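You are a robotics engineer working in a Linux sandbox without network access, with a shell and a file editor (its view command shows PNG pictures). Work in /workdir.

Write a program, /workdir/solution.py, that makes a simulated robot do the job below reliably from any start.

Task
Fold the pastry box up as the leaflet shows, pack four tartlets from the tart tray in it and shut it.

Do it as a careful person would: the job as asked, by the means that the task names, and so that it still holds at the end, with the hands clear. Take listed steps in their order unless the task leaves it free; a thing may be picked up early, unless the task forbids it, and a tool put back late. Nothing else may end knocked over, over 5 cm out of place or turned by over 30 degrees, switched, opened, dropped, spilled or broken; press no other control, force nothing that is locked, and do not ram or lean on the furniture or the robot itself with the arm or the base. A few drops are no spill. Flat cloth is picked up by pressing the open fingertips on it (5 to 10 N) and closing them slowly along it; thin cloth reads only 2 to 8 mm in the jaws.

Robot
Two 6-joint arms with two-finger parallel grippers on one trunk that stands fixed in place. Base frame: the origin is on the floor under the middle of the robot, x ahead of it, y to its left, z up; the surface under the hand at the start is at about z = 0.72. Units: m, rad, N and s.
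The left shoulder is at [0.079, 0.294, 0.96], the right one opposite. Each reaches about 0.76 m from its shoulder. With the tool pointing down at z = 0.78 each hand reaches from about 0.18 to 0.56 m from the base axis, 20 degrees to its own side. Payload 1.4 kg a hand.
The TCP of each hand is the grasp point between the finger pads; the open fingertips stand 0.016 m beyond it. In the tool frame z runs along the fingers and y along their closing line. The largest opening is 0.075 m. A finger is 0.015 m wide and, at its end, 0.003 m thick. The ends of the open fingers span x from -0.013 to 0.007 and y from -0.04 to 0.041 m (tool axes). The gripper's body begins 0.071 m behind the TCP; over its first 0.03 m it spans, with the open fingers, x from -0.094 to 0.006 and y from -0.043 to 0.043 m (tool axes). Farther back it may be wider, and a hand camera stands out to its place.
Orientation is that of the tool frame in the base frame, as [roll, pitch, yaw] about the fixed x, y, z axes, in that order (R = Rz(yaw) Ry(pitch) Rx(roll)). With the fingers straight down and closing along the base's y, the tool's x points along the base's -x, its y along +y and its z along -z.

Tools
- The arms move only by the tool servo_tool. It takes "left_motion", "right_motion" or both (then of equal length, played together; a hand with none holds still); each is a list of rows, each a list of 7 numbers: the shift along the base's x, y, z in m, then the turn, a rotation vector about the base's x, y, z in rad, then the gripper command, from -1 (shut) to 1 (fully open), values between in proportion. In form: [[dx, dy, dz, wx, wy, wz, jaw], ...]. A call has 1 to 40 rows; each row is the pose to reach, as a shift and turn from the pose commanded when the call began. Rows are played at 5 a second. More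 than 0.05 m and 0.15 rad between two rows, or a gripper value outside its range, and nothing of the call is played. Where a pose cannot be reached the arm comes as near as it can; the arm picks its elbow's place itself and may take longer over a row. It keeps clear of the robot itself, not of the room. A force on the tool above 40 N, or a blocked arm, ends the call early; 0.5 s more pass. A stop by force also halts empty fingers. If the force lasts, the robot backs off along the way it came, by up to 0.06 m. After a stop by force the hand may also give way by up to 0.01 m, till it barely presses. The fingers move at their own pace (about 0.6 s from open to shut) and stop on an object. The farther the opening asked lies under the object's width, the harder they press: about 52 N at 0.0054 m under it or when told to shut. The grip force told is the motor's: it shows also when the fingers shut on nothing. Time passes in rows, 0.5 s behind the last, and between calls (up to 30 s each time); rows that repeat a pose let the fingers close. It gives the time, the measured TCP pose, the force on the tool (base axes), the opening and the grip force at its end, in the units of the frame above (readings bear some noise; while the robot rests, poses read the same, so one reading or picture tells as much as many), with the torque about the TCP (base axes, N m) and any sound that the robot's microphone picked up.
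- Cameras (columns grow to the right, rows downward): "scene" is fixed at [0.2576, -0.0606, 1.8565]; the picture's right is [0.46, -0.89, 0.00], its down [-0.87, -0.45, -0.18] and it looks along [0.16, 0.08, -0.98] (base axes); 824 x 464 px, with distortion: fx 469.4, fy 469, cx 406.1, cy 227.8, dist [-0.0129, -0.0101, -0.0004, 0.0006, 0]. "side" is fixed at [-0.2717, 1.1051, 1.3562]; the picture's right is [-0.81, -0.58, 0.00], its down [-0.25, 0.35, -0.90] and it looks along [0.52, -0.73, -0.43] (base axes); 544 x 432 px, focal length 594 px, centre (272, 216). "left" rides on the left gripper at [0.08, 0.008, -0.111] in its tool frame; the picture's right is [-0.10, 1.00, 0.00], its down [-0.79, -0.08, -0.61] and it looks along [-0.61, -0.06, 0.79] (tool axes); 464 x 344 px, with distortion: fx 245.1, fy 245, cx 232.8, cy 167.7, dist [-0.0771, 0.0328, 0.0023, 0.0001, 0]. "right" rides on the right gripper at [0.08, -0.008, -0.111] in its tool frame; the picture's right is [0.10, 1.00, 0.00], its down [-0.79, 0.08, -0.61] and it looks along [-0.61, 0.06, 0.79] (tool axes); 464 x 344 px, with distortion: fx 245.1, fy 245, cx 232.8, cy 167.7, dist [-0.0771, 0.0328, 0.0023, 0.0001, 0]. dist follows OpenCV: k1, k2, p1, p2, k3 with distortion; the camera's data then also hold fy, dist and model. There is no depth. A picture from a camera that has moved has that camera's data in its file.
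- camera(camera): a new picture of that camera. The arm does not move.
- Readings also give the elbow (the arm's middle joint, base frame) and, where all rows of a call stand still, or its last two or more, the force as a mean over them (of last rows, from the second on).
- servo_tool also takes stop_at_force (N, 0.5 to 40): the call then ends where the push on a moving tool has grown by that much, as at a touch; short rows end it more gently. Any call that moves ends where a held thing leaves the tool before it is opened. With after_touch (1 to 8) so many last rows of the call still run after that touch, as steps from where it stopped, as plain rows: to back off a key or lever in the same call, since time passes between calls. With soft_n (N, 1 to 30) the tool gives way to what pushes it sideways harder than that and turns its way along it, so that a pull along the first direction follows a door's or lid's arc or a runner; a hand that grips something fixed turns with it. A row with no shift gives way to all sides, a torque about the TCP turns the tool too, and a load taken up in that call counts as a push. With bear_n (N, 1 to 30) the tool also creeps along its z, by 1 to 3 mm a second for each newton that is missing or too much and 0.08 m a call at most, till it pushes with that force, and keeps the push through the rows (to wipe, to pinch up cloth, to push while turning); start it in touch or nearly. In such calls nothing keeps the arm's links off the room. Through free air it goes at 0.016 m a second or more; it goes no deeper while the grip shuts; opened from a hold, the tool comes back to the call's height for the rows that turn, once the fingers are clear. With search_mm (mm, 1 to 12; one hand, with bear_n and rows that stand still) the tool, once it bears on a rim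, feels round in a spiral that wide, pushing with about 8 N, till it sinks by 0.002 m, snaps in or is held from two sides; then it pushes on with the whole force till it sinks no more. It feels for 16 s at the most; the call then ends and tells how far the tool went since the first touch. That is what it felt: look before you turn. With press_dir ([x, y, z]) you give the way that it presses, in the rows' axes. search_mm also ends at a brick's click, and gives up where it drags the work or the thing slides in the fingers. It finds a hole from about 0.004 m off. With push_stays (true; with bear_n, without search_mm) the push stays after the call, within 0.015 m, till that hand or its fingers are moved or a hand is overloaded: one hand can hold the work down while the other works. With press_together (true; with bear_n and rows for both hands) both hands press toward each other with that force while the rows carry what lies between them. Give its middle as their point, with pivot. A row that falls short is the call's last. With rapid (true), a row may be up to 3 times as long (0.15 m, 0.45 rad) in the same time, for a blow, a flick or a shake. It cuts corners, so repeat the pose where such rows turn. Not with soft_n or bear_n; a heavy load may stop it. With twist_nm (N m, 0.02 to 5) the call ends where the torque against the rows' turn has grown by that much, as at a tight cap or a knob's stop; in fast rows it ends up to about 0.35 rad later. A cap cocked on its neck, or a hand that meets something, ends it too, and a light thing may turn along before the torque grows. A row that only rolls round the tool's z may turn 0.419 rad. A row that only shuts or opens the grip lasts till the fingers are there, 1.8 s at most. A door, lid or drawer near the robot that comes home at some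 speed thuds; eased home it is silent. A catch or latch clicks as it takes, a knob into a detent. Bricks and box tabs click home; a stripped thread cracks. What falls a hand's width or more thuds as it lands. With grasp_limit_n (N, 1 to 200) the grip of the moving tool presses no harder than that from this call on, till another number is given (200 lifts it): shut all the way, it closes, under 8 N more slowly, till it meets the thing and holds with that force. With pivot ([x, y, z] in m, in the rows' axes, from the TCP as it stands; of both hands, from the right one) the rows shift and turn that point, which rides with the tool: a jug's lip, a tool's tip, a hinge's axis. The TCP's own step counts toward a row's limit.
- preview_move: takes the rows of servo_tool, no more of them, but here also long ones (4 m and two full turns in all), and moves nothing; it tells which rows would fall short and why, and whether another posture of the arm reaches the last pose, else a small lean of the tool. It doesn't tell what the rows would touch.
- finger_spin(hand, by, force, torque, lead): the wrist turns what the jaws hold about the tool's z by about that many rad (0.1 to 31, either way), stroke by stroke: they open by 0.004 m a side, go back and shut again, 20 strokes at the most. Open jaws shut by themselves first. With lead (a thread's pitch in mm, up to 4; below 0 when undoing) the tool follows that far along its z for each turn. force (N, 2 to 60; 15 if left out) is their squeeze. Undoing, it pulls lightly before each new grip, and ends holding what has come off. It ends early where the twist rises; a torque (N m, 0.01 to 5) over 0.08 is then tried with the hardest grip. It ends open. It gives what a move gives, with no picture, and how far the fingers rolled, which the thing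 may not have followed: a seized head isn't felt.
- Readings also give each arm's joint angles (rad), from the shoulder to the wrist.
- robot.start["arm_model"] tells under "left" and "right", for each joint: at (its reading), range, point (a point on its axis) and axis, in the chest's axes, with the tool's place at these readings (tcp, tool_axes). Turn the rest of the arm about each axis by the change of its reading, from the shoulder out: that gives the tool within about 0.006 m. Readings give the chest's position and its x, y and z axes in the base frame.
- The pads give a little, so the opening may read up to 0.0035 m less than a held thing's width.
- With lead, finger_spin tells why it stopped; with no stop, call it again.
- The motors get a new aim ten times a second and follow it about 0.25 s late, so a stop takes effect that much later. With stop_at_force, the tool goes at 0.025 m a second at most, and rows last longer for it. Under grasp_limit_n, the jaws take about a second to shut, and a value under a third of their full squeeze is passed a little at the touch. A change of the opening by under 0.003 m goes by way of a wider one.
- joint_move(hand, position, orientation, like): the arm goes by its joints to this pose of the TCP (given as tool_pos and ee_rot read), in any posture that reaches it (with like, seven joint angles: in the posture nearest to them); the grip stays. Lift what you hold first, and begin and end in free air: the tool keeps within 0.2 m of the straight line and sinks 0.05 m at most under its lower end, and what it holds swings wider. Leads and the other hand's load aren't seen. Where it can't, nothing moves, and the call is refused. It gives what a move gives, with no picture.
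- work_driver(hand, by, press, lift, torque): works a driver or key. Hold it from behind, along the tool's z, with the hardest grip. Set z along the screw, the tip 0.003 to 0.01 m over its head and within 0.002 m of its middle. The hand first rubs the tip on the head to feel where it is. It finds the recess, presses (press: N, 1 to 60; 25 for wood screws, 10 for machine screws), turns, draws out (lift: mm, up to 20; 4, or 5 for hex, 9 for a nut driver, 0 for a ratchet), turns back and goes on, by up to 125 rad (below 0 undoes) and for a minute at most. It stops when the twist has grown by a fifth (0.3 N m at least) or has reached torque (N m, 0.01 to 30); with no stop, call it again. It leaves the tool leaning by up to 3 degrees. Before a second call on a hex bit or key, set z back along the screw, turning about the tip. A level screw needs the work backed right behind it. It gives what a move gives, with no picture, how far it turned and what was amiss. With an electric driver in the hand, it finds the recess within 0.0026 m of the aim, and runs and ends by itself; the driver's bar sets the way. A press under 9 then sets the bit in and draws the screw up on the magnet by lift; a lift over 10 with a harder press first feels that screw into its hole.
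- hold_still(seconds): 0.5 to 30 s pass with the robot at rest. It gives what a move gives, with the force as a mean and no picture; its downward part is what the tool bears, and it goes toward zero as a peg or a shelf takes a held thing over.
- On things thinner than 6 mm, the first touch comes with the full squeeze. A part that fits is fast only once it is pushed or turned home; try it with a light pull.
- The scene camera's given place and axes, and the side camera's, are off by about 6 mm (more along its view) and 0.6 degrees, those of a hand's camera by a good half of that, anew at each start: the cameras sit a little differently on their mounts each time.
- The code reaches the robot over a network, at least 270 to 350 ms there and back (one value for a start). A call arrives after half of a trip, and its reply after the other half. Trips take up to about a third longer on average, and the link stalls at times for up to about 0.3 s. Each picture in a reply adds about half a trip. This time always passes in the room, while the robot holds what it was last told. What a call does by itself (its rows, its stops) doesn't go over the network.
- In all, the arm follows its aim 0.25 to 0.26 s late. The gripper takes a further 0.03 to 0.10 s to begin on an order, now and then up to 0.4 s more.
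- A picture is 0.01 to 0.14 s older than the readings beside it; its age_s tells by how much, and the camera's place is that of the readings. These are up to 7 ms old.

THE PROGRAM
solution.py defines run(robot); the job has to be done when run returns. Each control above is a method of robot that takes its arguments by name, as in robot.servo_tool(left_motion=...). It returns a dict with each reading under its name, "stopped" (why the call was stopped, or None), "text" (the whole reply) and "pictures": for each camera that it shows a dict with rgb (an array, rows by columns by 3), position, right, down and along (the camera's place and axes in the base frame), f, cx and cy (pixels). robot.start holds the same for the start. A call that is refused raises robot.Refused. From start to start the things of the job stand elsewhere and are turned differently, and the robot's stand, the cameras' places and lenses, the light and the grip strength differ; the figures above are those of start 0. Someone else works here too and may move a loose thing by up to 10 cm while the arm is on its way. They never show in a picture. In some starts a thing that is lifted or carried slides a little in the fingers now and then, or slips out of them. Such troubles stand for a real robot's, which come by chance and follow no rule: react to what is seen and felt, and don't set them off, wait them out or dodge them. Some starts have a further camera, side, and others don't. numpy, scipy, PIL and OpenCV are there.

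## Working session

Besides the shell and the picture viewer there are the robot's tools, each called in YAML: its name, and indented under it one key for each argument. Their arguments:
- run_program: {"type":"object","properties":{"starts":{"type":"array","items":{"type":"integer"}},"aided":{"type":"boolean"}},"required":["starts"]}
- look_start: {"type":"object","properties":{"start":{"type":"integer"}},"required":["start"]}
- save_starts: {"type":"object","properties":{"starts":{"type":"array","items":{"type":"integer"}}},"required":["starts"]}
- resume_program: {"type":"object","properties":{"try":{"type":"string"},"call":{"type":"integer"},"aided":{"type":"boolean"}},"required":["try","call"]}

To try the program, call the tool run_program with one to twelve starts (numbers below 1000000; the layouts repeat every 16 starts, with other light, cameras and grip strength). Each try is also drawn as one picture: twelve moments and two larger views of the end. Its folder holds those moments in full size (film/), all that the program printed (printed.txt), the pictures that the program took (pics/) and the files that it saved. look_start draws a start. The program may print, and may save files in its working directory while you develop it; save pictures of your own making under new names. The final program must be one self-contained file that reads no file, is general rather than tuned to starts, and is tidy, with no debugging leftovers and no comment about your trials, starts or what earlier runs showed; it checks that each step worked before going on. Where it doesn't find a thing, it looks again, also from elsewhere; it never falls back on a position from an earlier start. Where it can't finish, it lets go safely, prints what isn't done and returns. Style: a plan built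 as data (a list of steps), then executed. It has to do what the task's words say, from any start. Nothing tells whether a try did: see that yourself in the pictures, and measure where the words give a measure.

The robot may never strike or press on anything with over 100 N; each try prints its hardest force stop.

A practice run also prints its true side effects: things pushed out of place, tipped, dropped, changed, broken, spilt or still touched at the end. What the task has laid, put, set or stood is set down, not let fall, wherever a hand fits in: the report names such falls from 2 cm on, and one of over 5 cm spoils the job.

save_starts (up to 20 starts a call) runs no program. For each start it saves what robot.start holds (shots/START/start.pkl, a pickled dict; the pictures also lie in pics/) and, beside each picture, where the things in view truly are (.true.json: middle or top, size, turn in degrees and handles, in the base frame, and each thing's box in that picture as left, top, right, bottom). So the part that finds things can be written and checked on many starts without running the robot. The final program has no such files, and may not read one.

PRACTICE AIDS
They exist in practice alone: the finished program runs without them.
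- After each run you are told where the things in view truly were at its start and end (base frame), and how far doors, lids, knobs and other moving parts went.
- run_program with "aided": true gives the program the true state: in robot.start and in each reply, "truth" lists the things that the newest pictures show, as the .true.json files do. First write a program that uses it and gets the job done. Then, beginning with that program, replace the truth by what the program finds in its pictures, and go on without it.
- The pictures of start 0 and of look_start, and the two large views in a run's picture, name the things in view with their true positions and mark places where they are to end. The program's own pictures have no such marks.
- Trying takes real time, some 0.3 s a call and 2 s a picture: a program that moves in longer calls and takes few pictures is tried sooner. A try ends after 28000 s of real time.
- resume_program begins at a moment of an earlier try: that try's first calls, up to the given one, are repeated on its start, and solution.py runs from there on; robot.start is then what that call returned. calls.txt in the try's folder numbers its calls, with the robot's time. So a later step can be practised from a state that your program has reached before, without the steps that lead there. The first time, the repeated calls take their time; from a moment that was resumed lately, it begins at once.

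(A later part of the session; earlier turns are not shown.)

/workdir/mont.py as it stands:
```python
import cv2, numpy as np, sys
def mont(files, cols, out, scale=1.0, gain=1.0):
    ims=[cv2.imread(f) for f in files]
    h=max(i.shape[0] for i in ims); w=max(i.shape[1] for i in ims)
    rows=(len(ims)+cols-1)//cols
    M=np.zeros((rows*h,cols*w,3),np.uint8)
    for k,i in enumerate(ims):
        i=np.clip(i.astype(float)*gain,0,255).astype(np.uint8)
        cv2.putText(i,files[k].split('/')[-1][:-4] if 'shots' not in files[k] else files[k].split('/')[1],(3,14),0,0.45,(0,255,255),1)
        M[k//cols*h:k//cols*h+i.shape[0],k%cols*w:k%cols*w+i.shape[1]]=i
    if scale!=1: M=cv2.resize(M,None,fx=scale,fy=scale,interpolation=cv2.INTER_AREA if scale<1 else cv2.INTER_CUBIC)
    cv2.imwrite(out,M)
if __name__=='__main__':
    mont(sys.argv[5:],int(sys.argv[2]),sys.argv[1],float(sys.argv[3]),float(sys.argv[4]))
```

View /workdir/v/a.png

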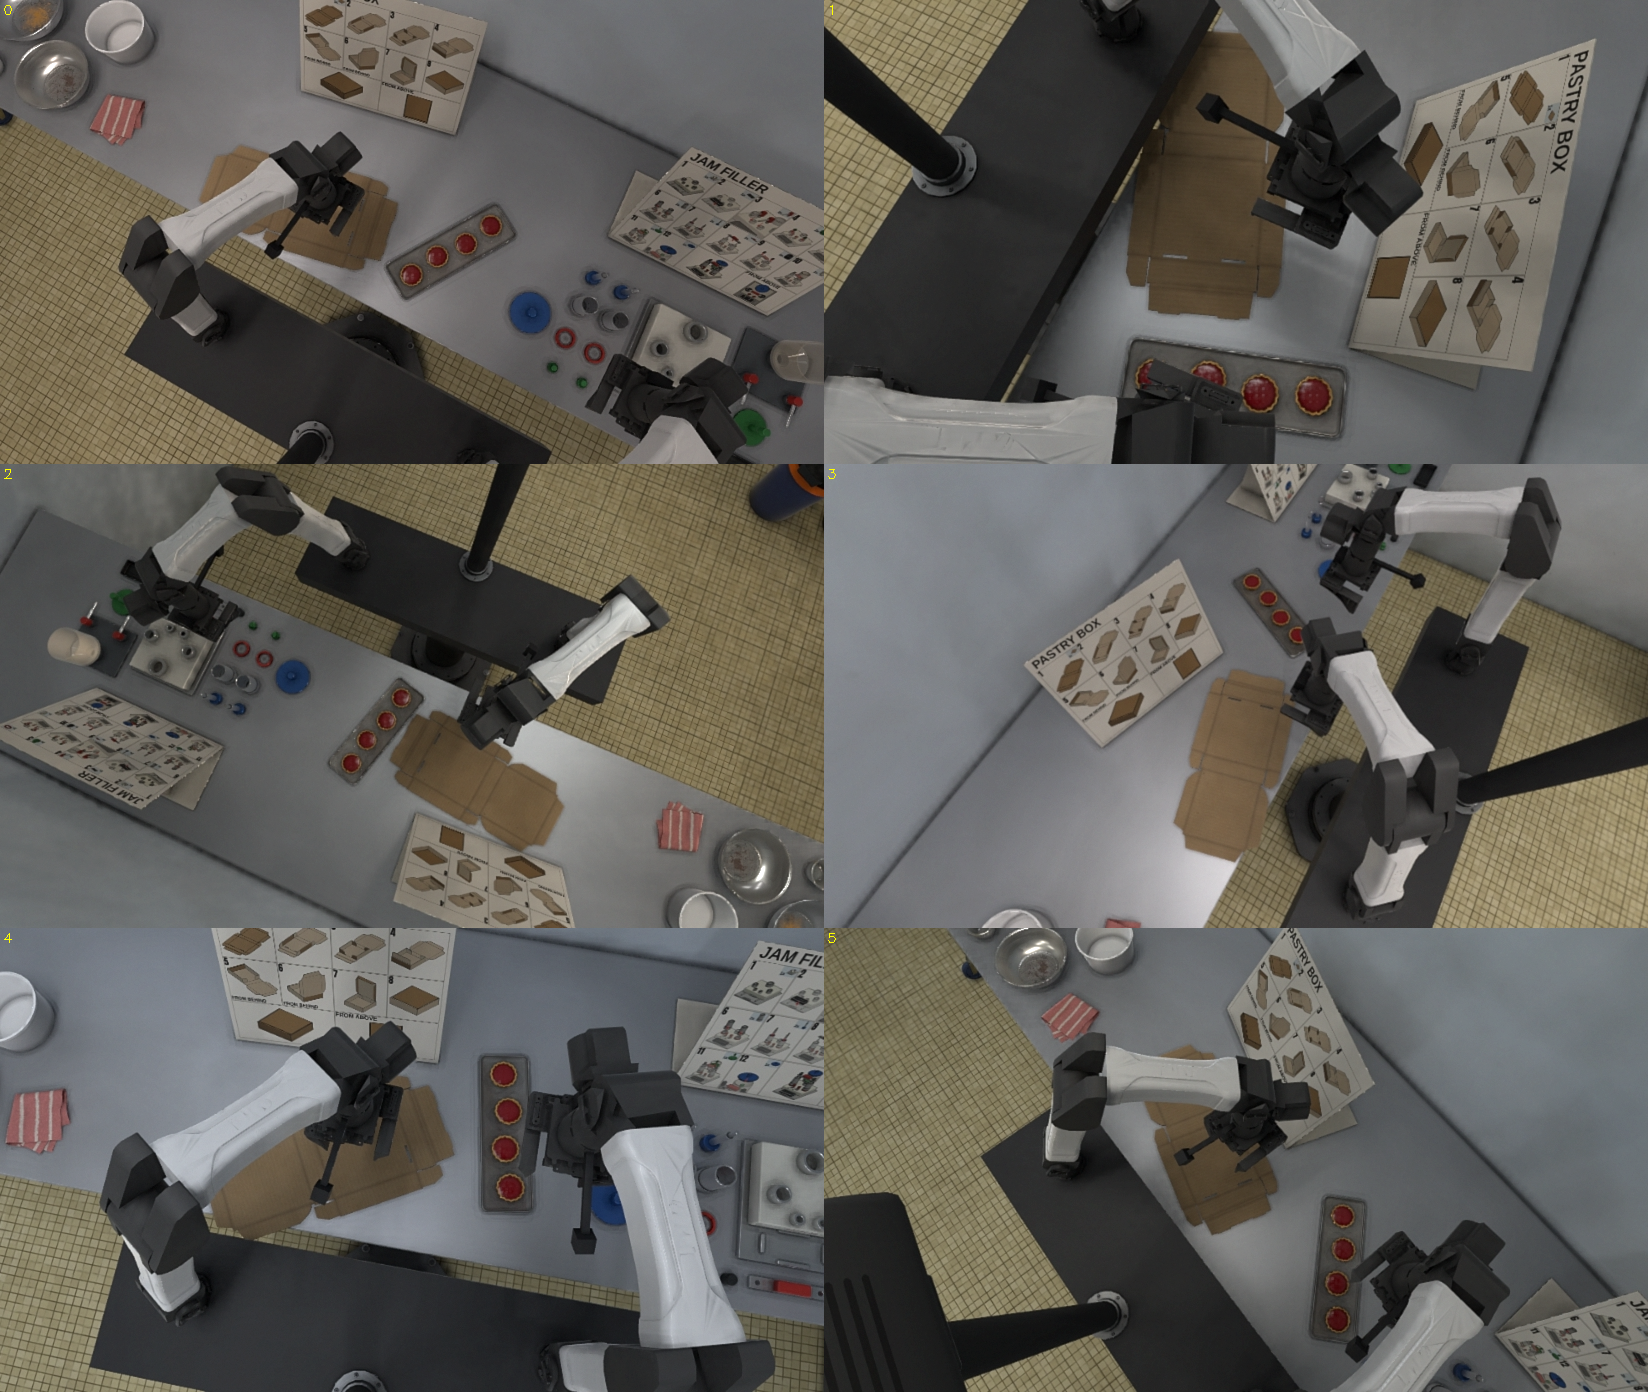

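View /workdir/v/b.png

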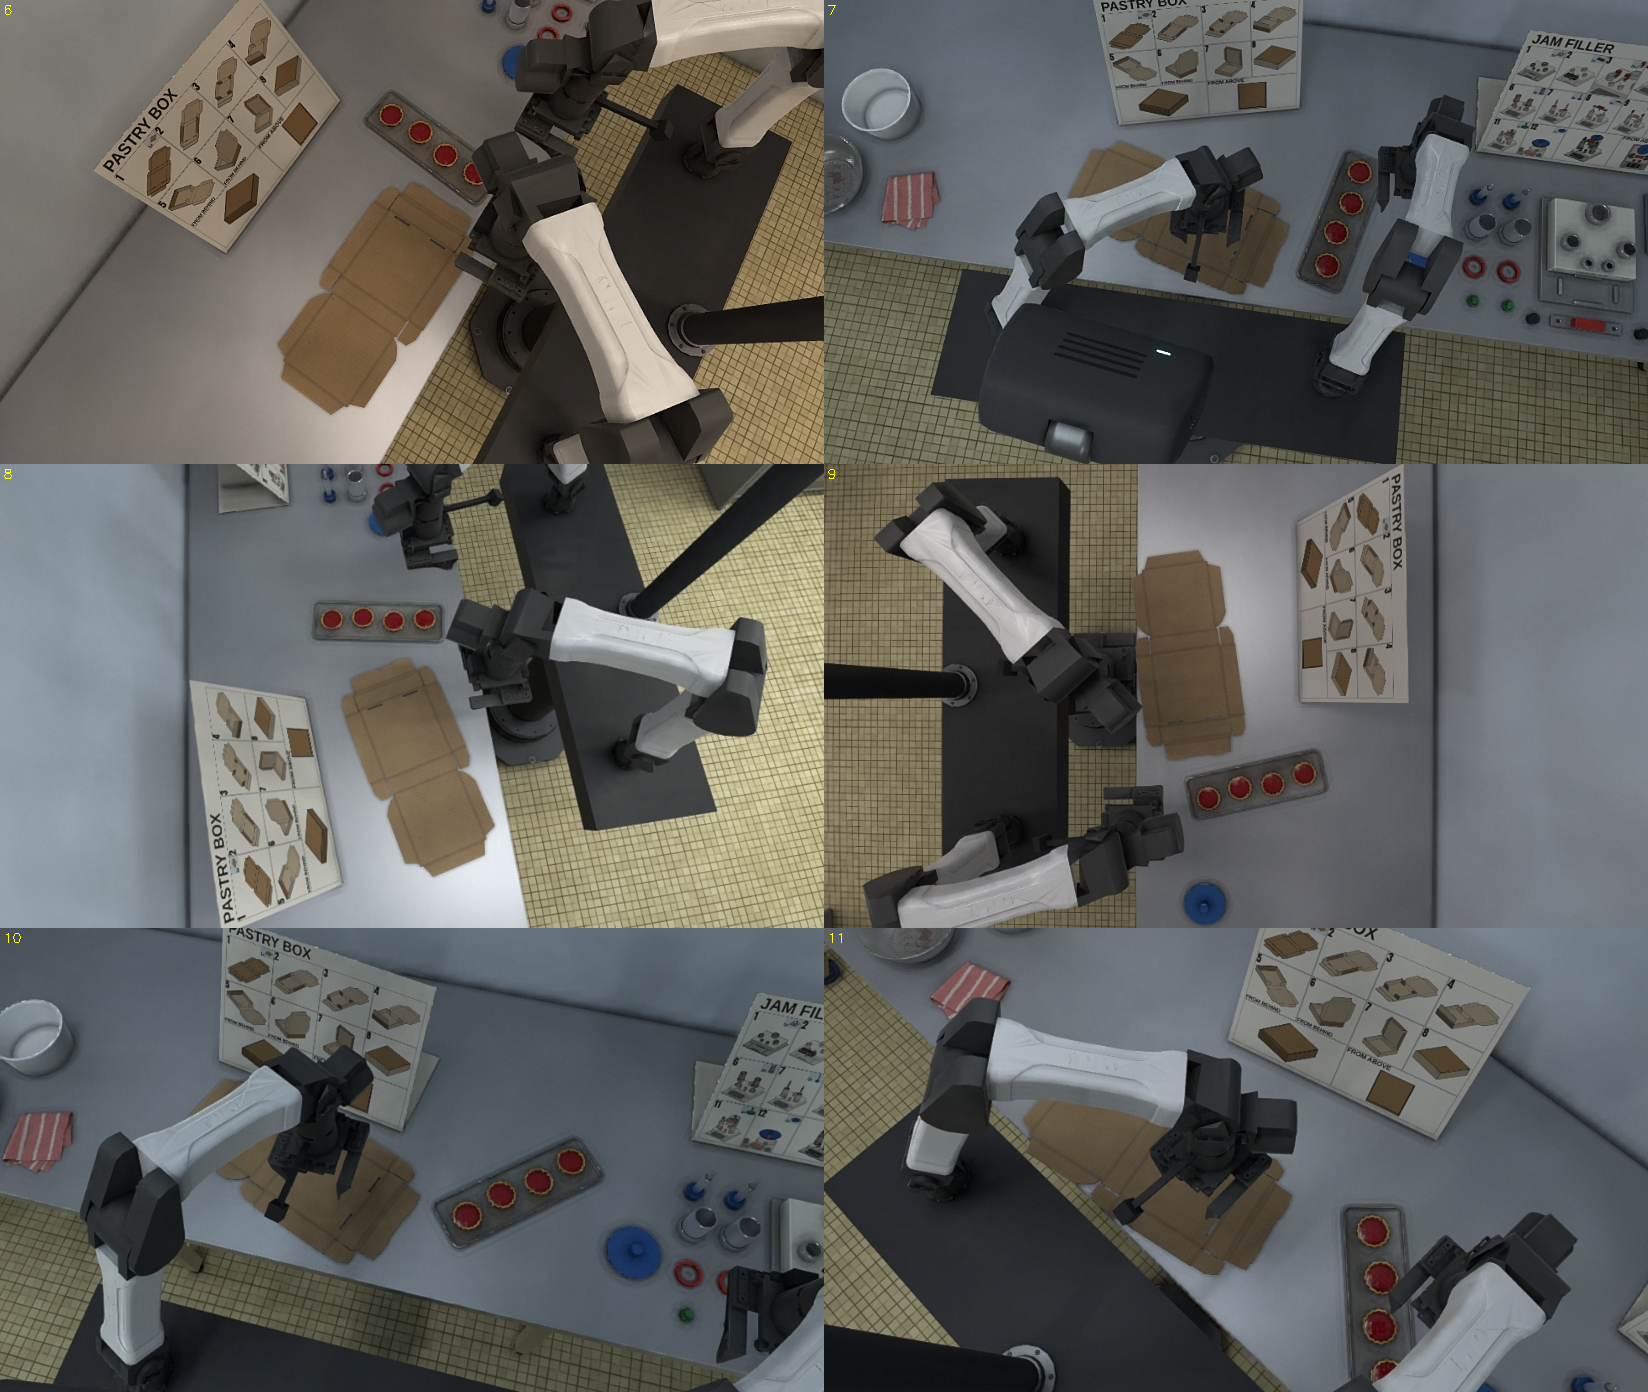

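View /workdir/v/c.png

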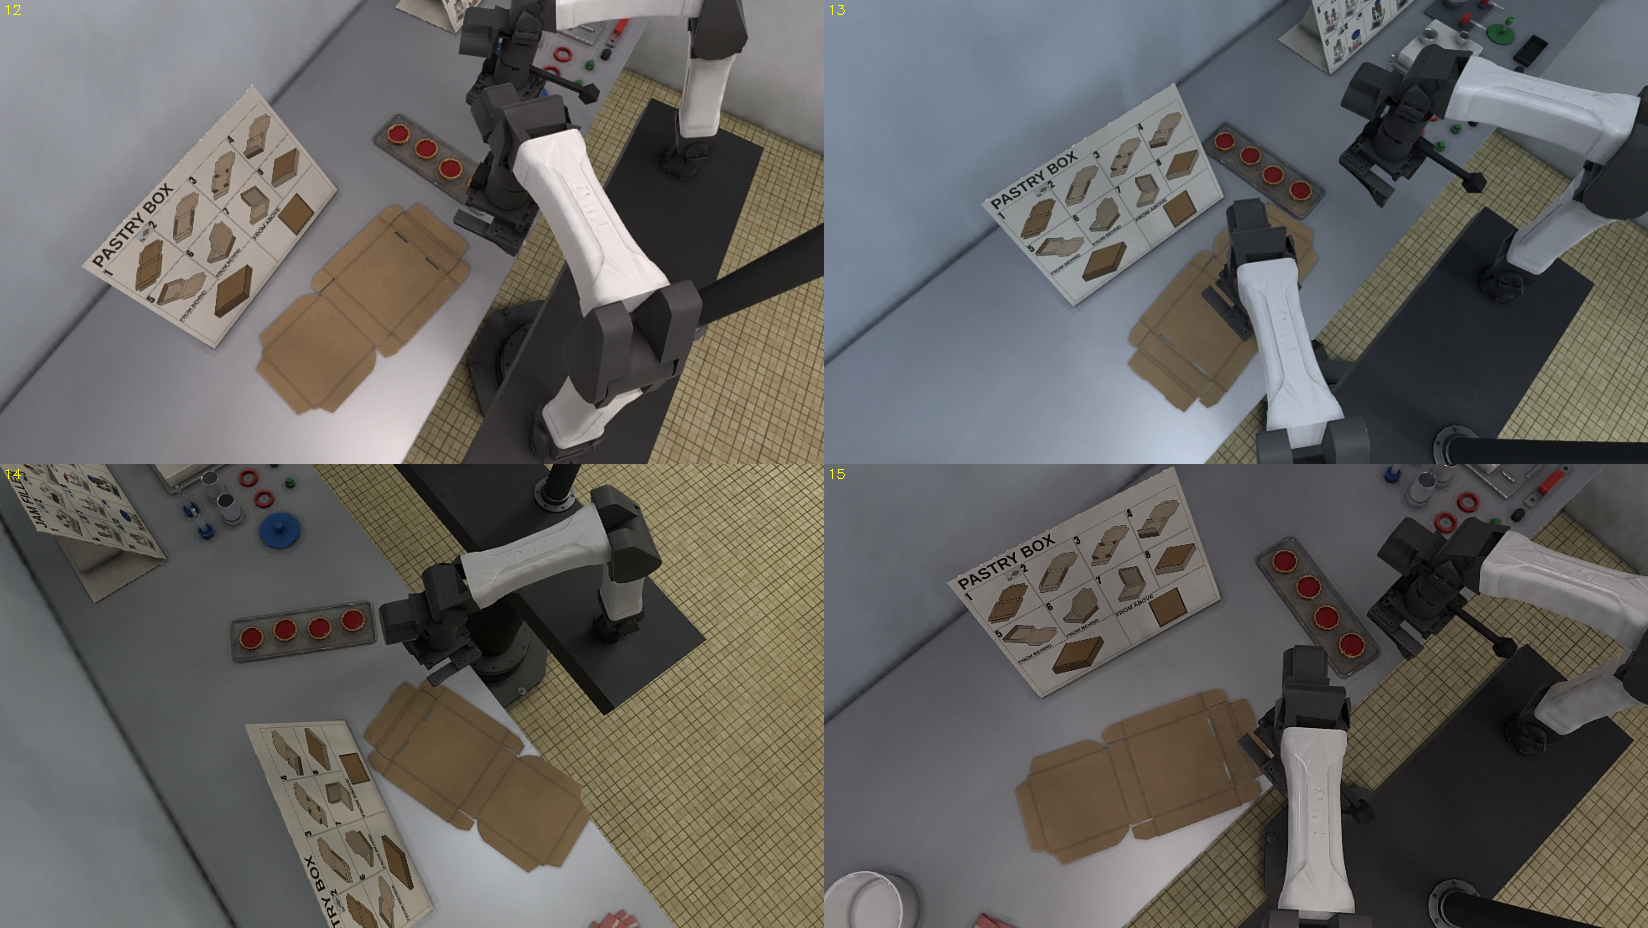

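```bash
cd /workdir; python3 - <<'E'
import cv2,numpy as np
i=cv2.imread('shots/1/pics/000_scene.png')
c=cv2.rotate(i[20:400,500:800],cv2.ROTATE_90_COUNTERCLOCKWISE)
c=cv2.resize(c,None,fx=4,fy=4,interpolation=cv2.INTER_CUBIC)
cv2.imwrite('v/a.png',np.clip(c*1.6,0,255).astype(np.uint8))
i=cv2.imread('shots/6/pics/000_scene.png')
c=cv2.resize(i[170:430,260:490],None,fx=5,fy=5,interpolation=cv2.INTER_CUBIC)
cv2.imwrite('v/b.png',np.clip(c*1.6,0,255).astype(np.uint8))
E
```

```text
(no output)
```

View /workdir/v/a.png

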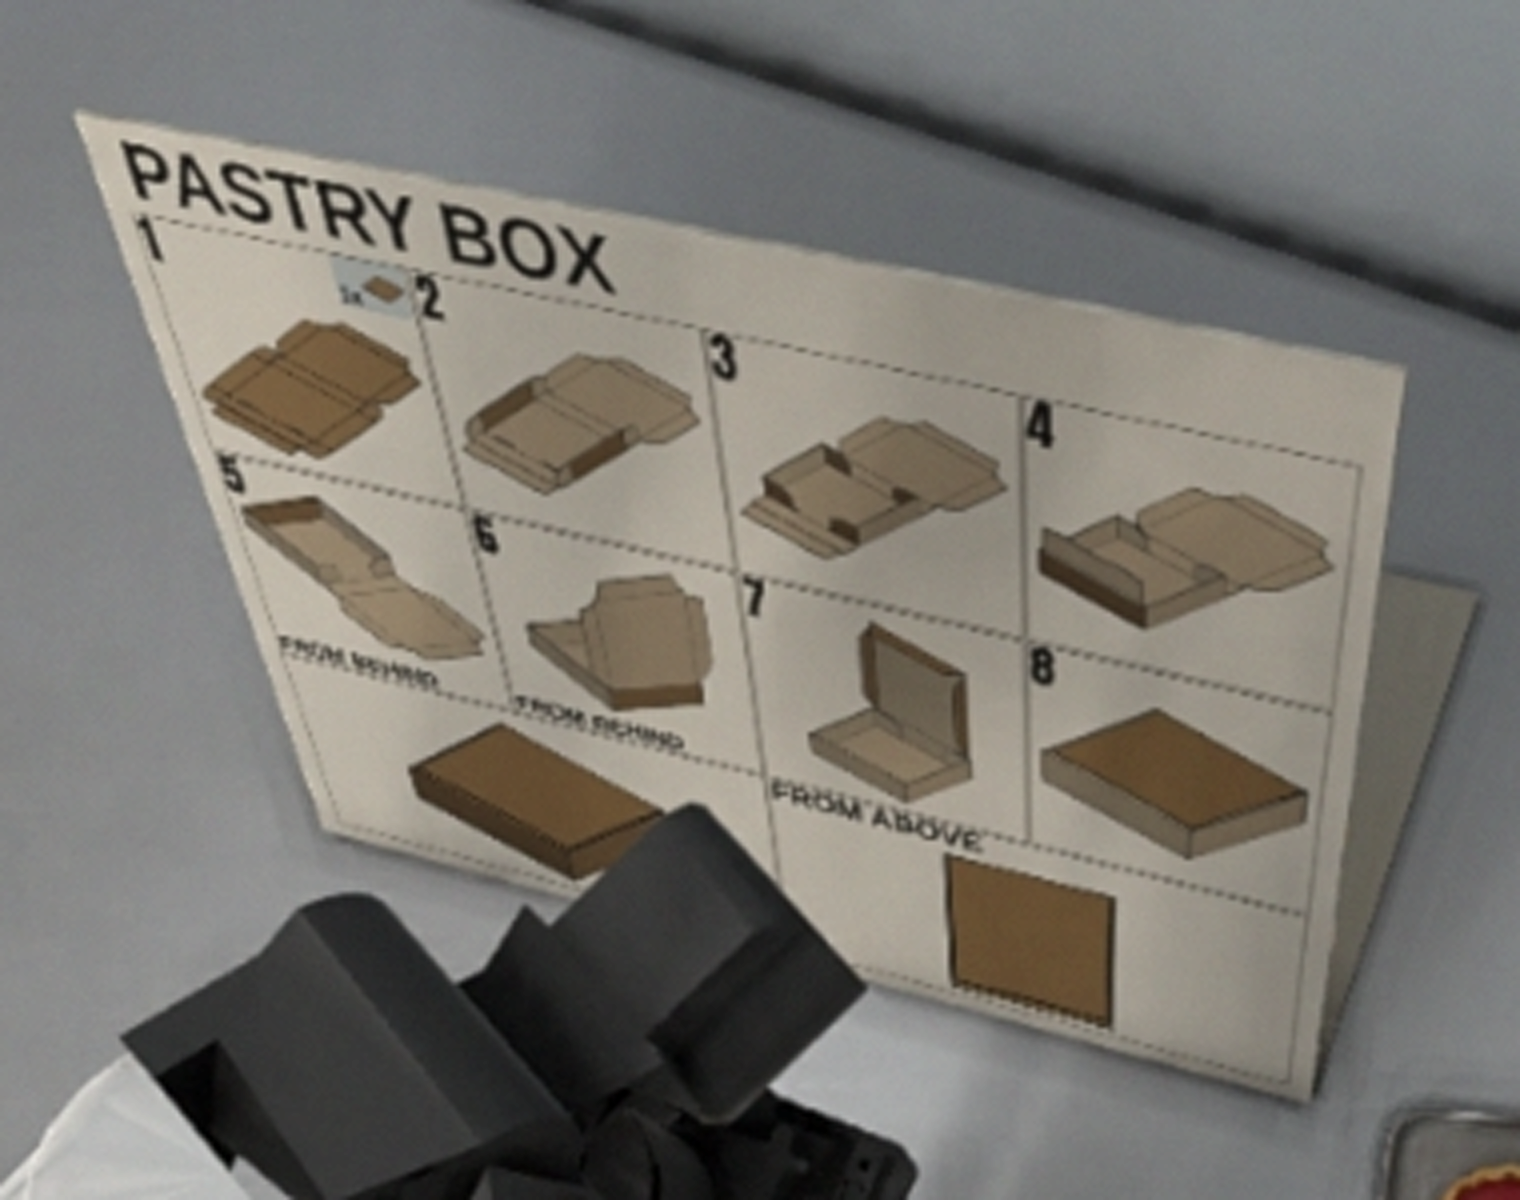

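View /workdir/v/b.png

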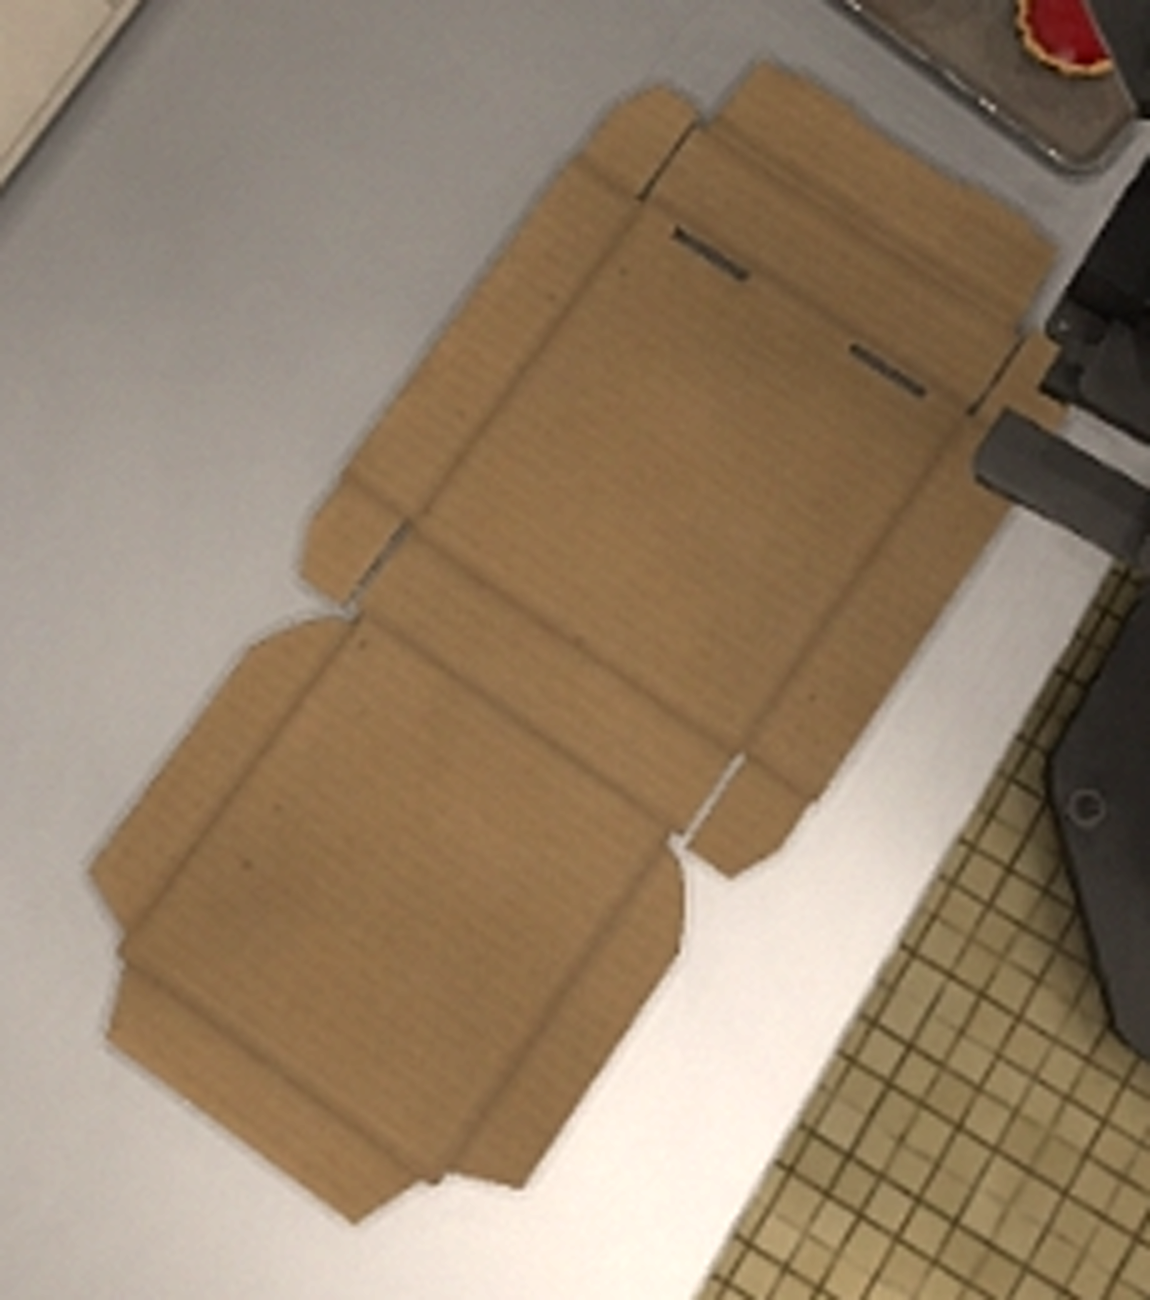

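```bash
cd /workdir; python3 - <<'E'
import json,glob,numpy as np,collections
acc=collections.defaultdict(list); other={}
for s in range(16):
    d=json.load(open(f'/workdir/shots/{s}/pics/000_scene.true.json'))
    T={t['name']:t for t in d['things']}
    b=T['pastry box']; a=np.radians(b['yaw']); R=np.array([[np.cos(a),-np.sin(a),0],[np.sin(a),np.cos(a),0],[0,0,1]]); c=np.array(b['centre'])
    for t in d['things']:
        if 'pivot' in t and 'pastry' in t['name']:
            acc[t['name']].append(np.r_[R.T@(t['centre']-c),R.T@(t['pivot']-c),R.T@t['axis'],R.T@(t.get('handles',[c])[0]-c),t['now'],t['shut_open']])
        elif 'top' in t: acc[t['name']].append(R.T@(t['top']-c))
        elif t['name']=='tart tray': print(s,t)
        else: other[t['name']]=t
np.set_printoptions(precision=4,suppress=True,linewidth=200)
for k,v in acc.items(): print(k,len(v),np.mean(v,0))
for k,v in other.items(): print(v)
E
ls shots/*/pics/000_side.png | wc -l; python3 -c "import mujoco" ; pip list 2>/dev/null | head -50; which gcc g++ cc
```

```text
1 {'name': 'tart tray', 'centre': [0.434, -0.089, 0.724], 'size': [0.1, 0.32, 0.009], 'yaw': -73.0, 'tilt': 0, 'foot_top_z': [0.72, 0.729], 'box': [295, 337, 523, 438]}
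3 {'name': 'tart tray', 'centre': [0.555, -0.29, 0.724], 'size': [0.1, 0.32, 0.009], 'yaw': -117.0, 'tilt': 0, 'foot_top_z': [0.72, 0.729], 'box': [409, 104, 482, 193]}
6 {'name': 'tart tray', 'centre': [0.536, -0.12, 0.724], 'size': [0.1, 0.32, 0.009], 'yaw': -98.0, 'tilt': 0, 'foot_top_z': [0.72, 0.729], 'box': [365, 91, 488, 205]}
7 {'name': 'tart tray', 'centre': [0.41, -0.312, 0.724], 'size': [0.1, 0.32, 0.009], 'yaw': 75.0, 'tilt': 0, 'foot_top_z': [0.72, 0.729], 'box': [473, 151, 554, 292]}
8 {'name': 'tart tray', 'centre': [0.519, -0.117, 0.724], 'size': [0.1, 0.32, 0.009], 'yaw': -100.0, 'tilt': 0, 'foot_top_z': [0.72, 0.729], 'box': [313, 138, 443, 178]}
9 {'name': 'tart tray', 'centre': [0.579, -0.227, 0.724], 'size': [0.1, 0.32, 0.009], 'yaw': 103.0, 'tilt': 0, 'foot_top_z': [0.72, 0.729], 'box': [362, 286, 503, 355]}
11 {'name': 'tart tray', 'centre': [0.392, -0.296, 0.724], 'size': [0.1, 0.32, 0.009], 'yaw': 132.0, 'tilt': 0, 'foot_top_z': [0.72, 0.729], 'box': [519, 278, 590, 456]}
12 {'name': 'tart tray', 'centre': [0.508, -0.129, 0.724], 'size': [0.1, 0.32, 0.009], 'yaw': -97.0, 'tilt': 0, 'foot_top_z': [0.72, 0.729], 'box': [373, 114, 484, 214]}
15 {'name': 'tart tray', 'centre': [0.5, -0.262, 0.724], 'size': [0.1, 0.32, 0.009], 'yaw': -100.0, 'tilt': 0, 'foot_top_z': [0.72, 0.729], 'box': [432, 73, 556, 214]}
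pastry box inside 16 [-0.0002  0.0018  0.002 ]
pastry box left side 16 [-0.1003  0.0002  0.     -0.0816  0.0003  0.      0.0037  0.9996  0.      0.      0.      0.      0.     90.      0.    ]
pastry box left front ear 14 [-0.1003 -0.1059  0.     -0.101  -0.0829  0.     -0.9997  0.0032  0.     -0.0924 -0.1226  0.      0.     90.      0.    ]
pastry box front wall 15 [-0.0004 -0.1052  0.     -0.0004 -0.0864  0.     -0.9997  0.004   0.      0.      0.      0.      0.     90.      0.    ]
pastry box wall top 15 [-0.0005 -0.1271  0.     -0.0005 -0.1235  0.     -0.9997  0.004   0.      0.      0.      0.      0.     90.      0.    ]
pastry box inner wall 15 [-0.0005 -0.1486  0.     -0.0005 -0.1304  0.     -0.9997  0.004   0.     -0.0005 -0.1587  0.      0.     90.      0.    ]
pastry box left back ear 12 [-0.0997  0.1047  0.     -0.1007  0.0834  0.      0.9994 -0.0041  0.     -0.0921  0.1201  0.      0.     90.      0.    ]
pastry box back wall 12 [ 0.0001  0.1054  0.     -0.      0.0867  0.      0.9996 -0.0044  0.      0.      0.      0.      0.     90.      0.    ]
pastry box right side 9 [ 0.1001  0.      0.      0.0814 -0.0001  0.     -0.0023 -0.9996  0.      0.      0.      0.      0.     90.      0.    ]
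pastry box right front ear 10 [ 0.0997 -0.1061  0.      0.1005 -0.0833  0.     -0.9994  0.0037  0.      0.0954 -0.1231  0.      0.     90.      0.    ]
pastry box right back ear 4 [ 0.1     0.1044  0.      0.101   0.0832  0.      1.0002 -0.0019  0.      0.096   0.12    0.      0.     90.      0.    ]
pastry box left lid wing 3 [-0.0896  0.2087  0.     -0.0759  0.206   0.      0.0085  0.9975  0.     -0.0969  0.2162  0.      0.     90.      0.    ]
pastry box lid 2 [ 0.0006  0.2055  0.      0.0001  0.1239  0.      0.9967 -0.0065  0.      0.      0.      0.      0.     90.      0.    ]
pastry box right lid wing 1 [ 0.0912  0.2076  0.      0.0779  0.205   0.     -0.004  -0.995   0.      0.099   0.2148  0.      0.     90.      0.    ]
{'name': 'pastry box', 'centre': [0.449, 0.165, 0.721], 'size': [0.163, 0.173, 0.003], 'yaw': -23.0, 'tilt': 0, 'foot_top_z': [0.72, 0.723], 'box': [301, 245, 413, 354]}
{'name': 'tartlet', 'centre': [0.613, -0.278, 0.733], 'size': [0.054, 0.054, 0.018], 'yaw': -31.0, 'tilt': 0, 'foot_top_z': [0.724, 0.742], 'box': [448, 86, 473, 110]}
{'name': 'pump valve', 'centre': [0.37, -0.457, 0.73], 'size': [0.023, 0.023, 0.02], 'yaw': -90.0, 'tilt': 0, 'foot_top_z': [0.72, 0.74], 'box': [285, 13, 295, 24]}
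{'name': 'hopper lid', 'centre': [0.46, -0.507, 0.736], 'size': [0.096, 0.096, 0.032], 'yaw': -90.0, 'tilt': 0, 'foot_top_z': [0.72, 0.752]}
{'name': 'seal ring', 'centre': [0.445, -0.532, 0.724], 'size': [0.046, 0.046, 0.008], 'yaw': -90.0, 'tilt': 0, 'foot_top_z': [0.72, 0.728], 'box': [239, 5, 258, 23]}
{'name': 'pump barrel', 'centre': [0.53, -0.457, 0.755], 'size': [0.047, 0.047, 0.07], 'yaw': -90.0, 'tilt': 0, 'foot_top_z': [0.72, 0.79], 'box': [216, 29, 245, 62]}
{'name': 'push bar', 'centre': [0.302, -0.7, 0.732], 'size': [0.15, 0.022, 0.024], 'yaw': -90.0, 'tilt': 0, 'foot_top_z': [0.72, 0.744], 'box': [218, 138, 227, 147]}
{'name': 'piston', 'centre': [0.555, -0.532, 0.769], 'size': [0.033, 0.033, 0.098], 'yaw': -90.0, 'tilt': 0, 'foot_top_z': [0.72, 0.818], 'box': [200, 229, 222, 241]}
{'name': 'jam filler base', 'centre': [0.459, -0.7, 0.753], 'size': [0.2, 0.233, 0.067], 'yaw': -90.0, 'tilt': 0, 'foot_top_z': [0.72, 0.787], 'box': [129, 141, 229, 231]}
16which: no gcc in (/usr/local/sbin:/usr/local/bin:/usr/sbin:/usr/bin:/sbin:/bin)
which: no g++ in (/usr/local/sbin:/usr/local/bin:/usr/sbin:/usr/bin:/sbin:/bin)
which: no cc in (/usr/local/sbin:/usr/local/bin:/usr/sbin:/usr/bin:/sbin:/bin)
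```

```bash
cd /workdir; python3 -c "import mujoco; print(mujoco.__version__)"; python3 -c "
import importlib.metadata as m
print(sorted((d.metadata['Name'],d.version) for d in m.distributions()))"; python3 mont.py v/a.png 3 1 1.5 shots/{1,2,3,4,6,9}/pics/000_side.png
```

```text
3.10.0
[('PyOpenGL', '3.1.10'), ('absl-py', '2.2.2'), ('etils', '1.12.0'), ('fsspec', '2024.12.0'), ('glfw', '2.10.0'), ('importlib_resources', '6.4.4'), ('mujoco', '3.10.0'), ('numpy', '2.3.5'), ('opencv-python-headless', '4.12.0.88'), ('pillow', '12.3.0'), ('scipy', '1.16.1'), ('typing_extensions', '4.15.0'), ('zipp', '3.21.0')]
```

View /workdir/v/a.png

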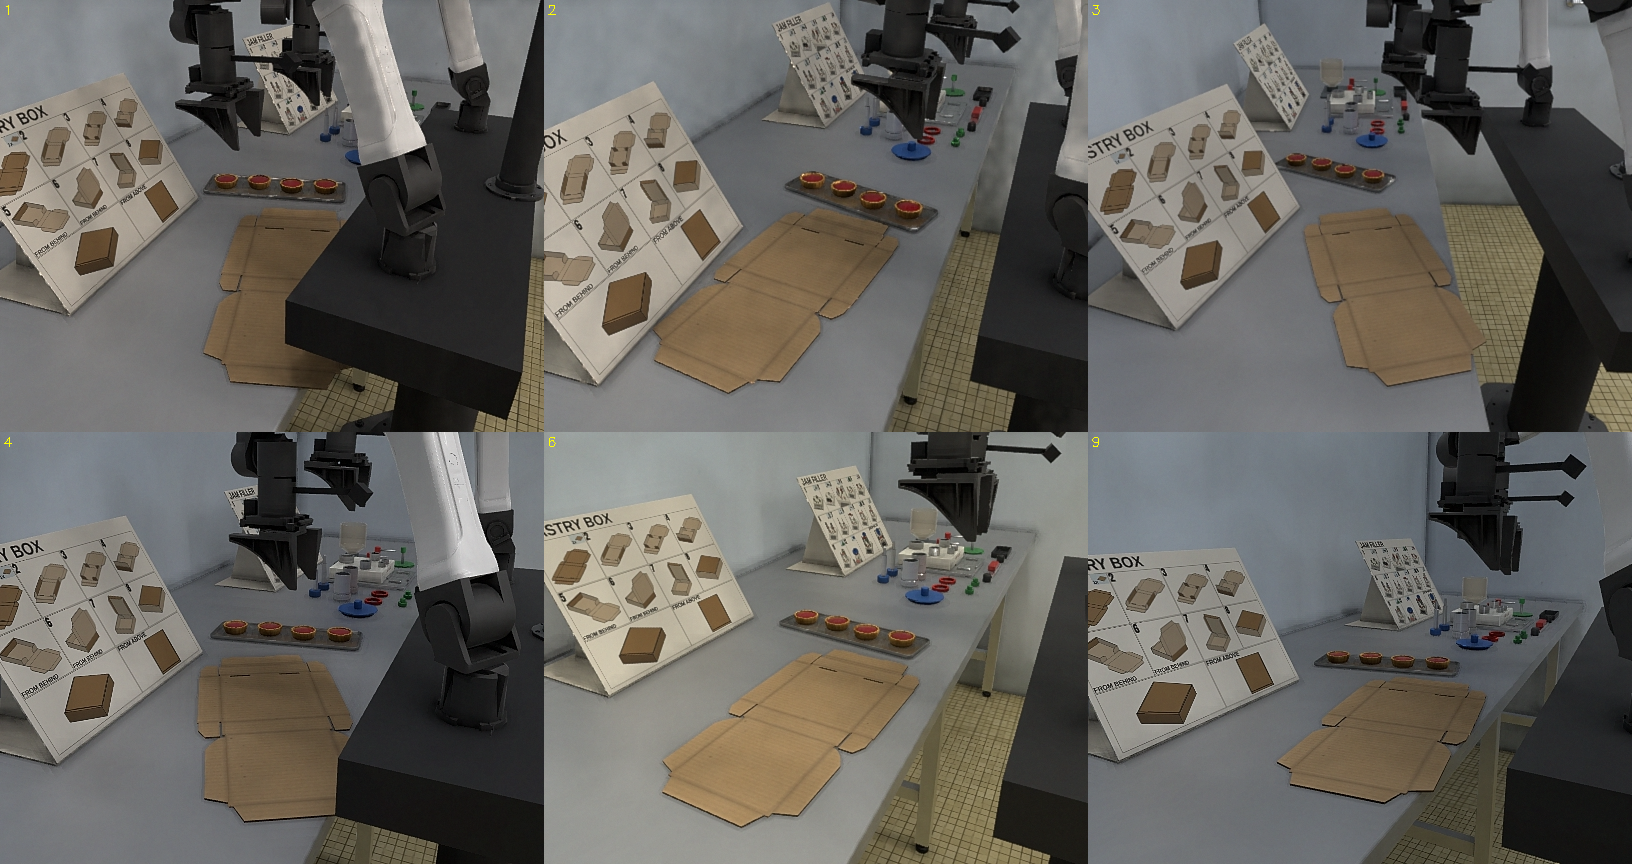

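```bash
cd /workdir; cat > solution.py <<'E'
import numpy as np, os, sys, time
from scipy.spatial.transform import Rotation as Ro
DOWN=np.array([[-1,0,0],[0,1,0],[0,0,-1.]])
def rv(v): return Ro.from_rotvec(v).as_matrix()
class B:
    def __init__(s,r):
        s.r=r; s.last=r.start
        s.cmd={h:s.pose(h) for h in('left','right')}; s.jaw={'left':1,'right':1}
    def pose(s,h): return np.array(s.last[h+'_tool_pos']),Ro.from_euler('xyz',s.last[h+'_ee_rot']).as_matrix()
    def go(s,h,p,R,jaw=None,step=0.03,**kw):
        p0,R0=s.cmd[h]; p=np.array(p,float); w=Ro.from_matrix(R@R0.T).as_rotvec()
        if jaw is not None: s.jaw[h]=jaw
        n=int(max(np.linalg.norm(p-p0)/step,np.linalg.norm(w)/0.12))+1
        rows=[list((p-p0)*k/n)+list(w*k/n)+[s.jaw[h]] for k in range(1,n+1)]
        t=time.time()
        s.last=s.r.servo_tool(**{h+'_motion':rows},**kw); s.cmd[h]=(p,R)
        q,Q=s.pose(h)
        print(h,np.round(p,3),'err',np.round((q-p)*1000,1),np.round(np.degrees(Ro.from_matrix(Q@R.T).as_rotvec()),1),s.last['stopped'],list(s.last['pictures']),round(time.time()-t,2),s.last[h+'_contact_force'],s.last['time_s'])
def run(robot):
    print(os.getcwd(),os.listdir('.'),os.path.exists('/workdir/mont.py'),dir(robot))
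    b=B(robot)
    b.go('left',[0.35,0.2,0.9],DOWN)
    print(b.last['text']); print(b.last.get('truth'))
    b.go('left',[0.40,0.25,0.9],rv([0,-0.5,0])@DOWN)
    robot.camera(camera='left')
    b.go('left',[0.50,0.30,0.85],rv([0,-0.4,0])@DOWN)
    robot.camera(camera='left')
    b.go('left',[0.35,0.2,0.85],DOWN)
    robot.camera(camera='left')
    b.go('left',[0.35,0.4,0.80],DOWN)
    robot.camera(camera='left')
    robot.camera(camera='side')
    b.go('left',[0.35,0.4,0.80],DOWN,jaw=-1)
    robot.camera(camera='left')
    robot.camera(camera='side')
    for d in ([0.01,0,0],[0.02,0,0],[0.01,0,0],[0,0,0],[0,0.01,0],[0,0.02,0],[0,0.01,0],[0,0,0],[0,0,0.01],[0,0,0.02],[0,0,0.01],[0,0,0]):
        b.go('left',np.array([0.35,0.4,0.80])+d,DOWN)
    b.go('left',[0.35,0.05,0.85],DOWN)
    b.go('right',[0.33,-0.12,0.88],rv([0,0,1.57])@DOWN)
    robot.camera(camera='right')
    b.go('right',[0.33,-0.05,0.85],rv([0.5,0,0])@rv([0,0,1.57])@DOWN)
    robot.camera(camera='right')
    print(b.last['text'])
E
```

```text
(no output)
```

run_program:
  starts: [0]
  aided: true

```text
start 0: the program ran to its end; ended at 38 s after 30 calls; force stops 0; side effects: none; picture: runs/002_start0/film.png
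truly, at the start (base frame, m): pastry box middle [0.398, 0.245, 0.721], turned 11.0 degrees; tartlet middle [0.358, -0.016, 0.733], turned -123.0 degrees; pastry box inside top [0.397, 0.246, 0.723], turned 11.0 degrees; tartlet middle [0.554, -0.133, 0.733], turned -54.0 degrees; tartlet middle [0.427, -0.051, 0.733], turned -100.0 degrees; tartlet middle [0.486, -0.098, 0.733], turned -77.0 degrees; pastry box left side middle [0.299, 0.226, 0.721], turned to 0.0 degrees (shut 90.0, open 0.0); pastry box left front ear middle [0.32, 0.122, 0.721], turned to 0.0 degrees (shut 90.0, open 0.0); pastry box front wall middle [0.418, 0.141, 0.721], turned to -0.0 degrees (shut 90.0, open 0.0); pastry box wall top middle [0.422, 0.12, 0.721], turned to 0.0 degrees (shut 90.0, open 0.0); pastry box inner wall middle [0.426, 0.099, 0.721], turned to 0.0 degrees (shut 90.0, open 0.0); pastry box left back ear middle [0.28, 0.328, 0.721], turned to 0.0 degrees (shut 90.0, open 0.0); pastry box back wall middle [0.378, 0.348, 0.721], turned to -0.0 degrees (shut 90.0, open 0.0); pastry box right side middle [0.496, 0.264, 0.721], turned to 0.0 degrees (shut 90.0, open 0.0); pastry box right front ear middle [0.516, 0.16, 0.721], turned to 0.0 degrees (shut 90.0, open 0.0); pump valve middle [0.32, -0.407, 0.73], turned -90.0 degrees
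truly, at the end (base frame, m): pastry box middle [0.398, 0.245, 0.721], turned 11.0 degrees; tartlet middle [0.358, -0.016, 0.733], turned -123.0 degrees; pastry box inside top [0.397, 0.246, 0.723], turned 11.0 degrees; tartlet middle [0.554, -0.133, 0.733], turned -54.0 degrees; tartlet middle [0.427, -0.051, 0.733], turned -100.0 degrees; tartlet middle [0.486, -0.098, 0.733], turned -77.0 degrees; pastry box left front ear middle [0.32, 0.122, 0.721], turned to 0.0 degrees (shut 90.0, open 0.0); pastry box inner wall middle [0.426, 0.099, 0.721], turned to 0.0 degrees (shut 90.0, open 0.0); pastry box wall top middle [0.422, 0.12, 0.721], turned to 0.0 degrees (shut 90.0, open 0.0); pastry box front wall middle [0.418, 0.141, 0.721], turned to -0.0 degrees (shut 90.0, open 0.0); tart tray middle [0.456, -0.074, 0.724], turned -123.0 degrees; pastry box left side middle [0.299, 0.226, 0.721], turned to 0.0 degrees (shut 90.0, open 0.0); pastry box right front ear middle [0.516, 0.16, 0.721], turned to 0.0 degrees (shut 90.0, open 0.0); hopper lid middle [0.41, -0.307, 0.736], turned -90.0 degrees; pastry box right side middle [0.496, 0.264, 0.721], turned to 0.0 degrees (shut 90.0, open 0.0); pastry box left back ear middle [0.28, 0.328, 0.721], turned to 0.0 degrees (shut 90.0, open 0.0)
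truly, parts that move: pastry box left side turns from 90 (shut) to 0 (open) degrees: 0 at the start, 0 to 0 on the way, 0 at the end; pastry box left front ear turns from 90 (shut) to 0 (open) degrees: 0 at the start, 0 to 0 on the way, 0 at the end; pastry box front wall turns from 90 (shut) to 0 (open) degrees: -0 at the start, -0 to -0 on the way, -0 at the end; pastry box wall top turns from 90 (shut) to 0 (open) degrees: 0 at the start, 0 to 0 on the way, 0 at the end; pastry box inner wall turns from 90 (shut) to 0 (open) degrees: 0 at the start, 0 to 0 on the way, 0 at the end; pastry box left back ear turns from 90 (shut) to 0 (open) degrees: 0 at the start, 0 to 0 on the way, 0 at the end; pastry box back wall turns from 90 (shut) to 0 (open) degrees: -0 at the start, -0 to -0 on the way, -0 at the end; pastry box right side turns from 90 (shut) to 0 (open) degrees: 0 at the start, 0 to 0 on the way, 0 at the end
.35 0.2  0.85] err [ 1.1  2.  -0.9] [0.3 0.1 0.2] None [] 1.63 [-3.5, 0.4, 0.0] 8.4
left [0.35 0.4  0.8 ] err [-2.6  0.3  0.7] [0.6 0.5 0.4] None [] 1.59 [-1.6, -0.6, 0.2] 11.2
left [0.35 0.4  0.8 ] err [-0.9 -0.1  0.7] [-0.   0.1 -0. ] None [] 0.99 [0.3, 0.3, 0.3] 13.7
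left [0.36 0.4  0.8 ] err [-0.4  1.5  0.3] [ 0.2 -0.3 -0.1] None [] 0.94 [-1.4, 0.1, -0.5] 15.8
left [0.37 0.4  0.8 ] err [-0.2  1.   0.5] [ 0.2 -0.3 -0.1] None [] 0.83 [-3.3, -1.1, 0.1] 16.9
left [0.36 0.4  0.8 ] err [-1.5 -0.6 -2. ] [-0.1  0.7  0. ] None [] 1.66 [0.4, 0.3, -0.8] 18.0
left [0.35 0.4  0.8 ] err [-1.6 -1.1 -1. ] [-0.1  0.7  0. ] None [] 0.97 [0.6, 1.1, -0.4] 19.0
left [0.35 0.41 0.8 ] err [-2.3 -0.6 -0.3] [-0.   0.4  0.1] None [] 0.82 [-0.8, -0.1, 0.4] 20.1
left [0.35 0.42 0.8 ] err [ 0.3 -0.3  1.1] [ 0.2 -0.2  0.1] None [] 0.79 [-0.6, -0.6, 0.1] 21.1
left [0.35 0.41 0.8 ] err [1.2 1.9 0.4] [ 0.2 -0.  -0.1] None [] 0.81 [2.3, 1.7, -1.8] 22.2
left [0.35 0.4  0.8 ] err [-2.1  0.7 -2. ] [-0.1  0.8 -0.2] None [] 1.48 [0.8, 0.3, -0.3] 23.3
left [0.35 0.4  0.81] err [-2.1  0.5 -2.8] [ 0.   0.6 -0.2] None [] 0.74 [-0.2, 0.9, -0.7] 24.4
left [0.35 0.4  0.82] err [-0.8  1.2 -3.2] [-0.   0.4 -0.2] None [] 0.71 [-1.2, 0.2, -1.0] 25.4
left [0.35 0.4  0.81] err [1.2 1.7 2.8] [ 0.2 -0.3 -0.2] None [] 0.77 [0.2, -0.8, 1.1] 26.5
left [0.35 0.4  0.8 ] err [-0.2  0.9  2.1] [ 0.1  0.1 -0.2] None [] 0.71 [-1.4, 0.5, 0.8] 27.5
left [0.35 0.05 0.85] err [-0.7 -0.5  1.9] [-0.6 -0.2 -0.2] None [] 2.85 [-1.0, 2.0, -0.4] 30.8
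right [ 0.33 -0.12  0.88] err [-1.  -2.8  1.3] [-0.1  0.2 -0.4] None [] 2.63 [-3.1, -2.5, -0.9] 34.5
right [ 0.33 -0.05  0.85] err [-0.2 -0.1 -0.8] [-0.3 -0.   0. ] None [] 1.57 [2.0, 1.1, 0.5] 37.1
time_s: 37.1
left_tool_pos: [0.3497, 0.0491, 0.852]
left_ee_rot: [-3.129, 0.005, 3.138]
left_contact_force: [-1.8, -0.4, -0.4]
left_ft_torque: [-0.01, 0.01, -0.01]
left_gripper_width: 0.0001
left_grip_force: 37.2
left_joint angles: [0.642, 0.632, 0.0, 1.504, 0.993, 1.564, 0.637]
left_elbow: [0.2007, 0.1957, 1.1724]
right_tool_pos: [0.3298, -0.0501, 0.8492]
right_ee_rot: [-3.142, 0.495, -1.571]
right_contact_force: [2.0, 1.1, 0.5]
right_ft_torque: [-0.06, -0.05, 0.02]
right_gripper_width: 0.0751
right_grip_force: 0.1
right_joint angles: [0.66, 0.305, 0.0, 2.025, 0.492, 1.185, -0.848]
right_elbow: [0.1367, -0.2382, 1.2147]
right joints allow a turn about the tool's z of: [2.967, -1.222]
chest position: [-0.0, 0.0, 0.9599]
chest axes: [[1.0, 0.0, 0.0], [0.0, 1.0, 0.0], [0.0, 0.0, 1.0]]
```

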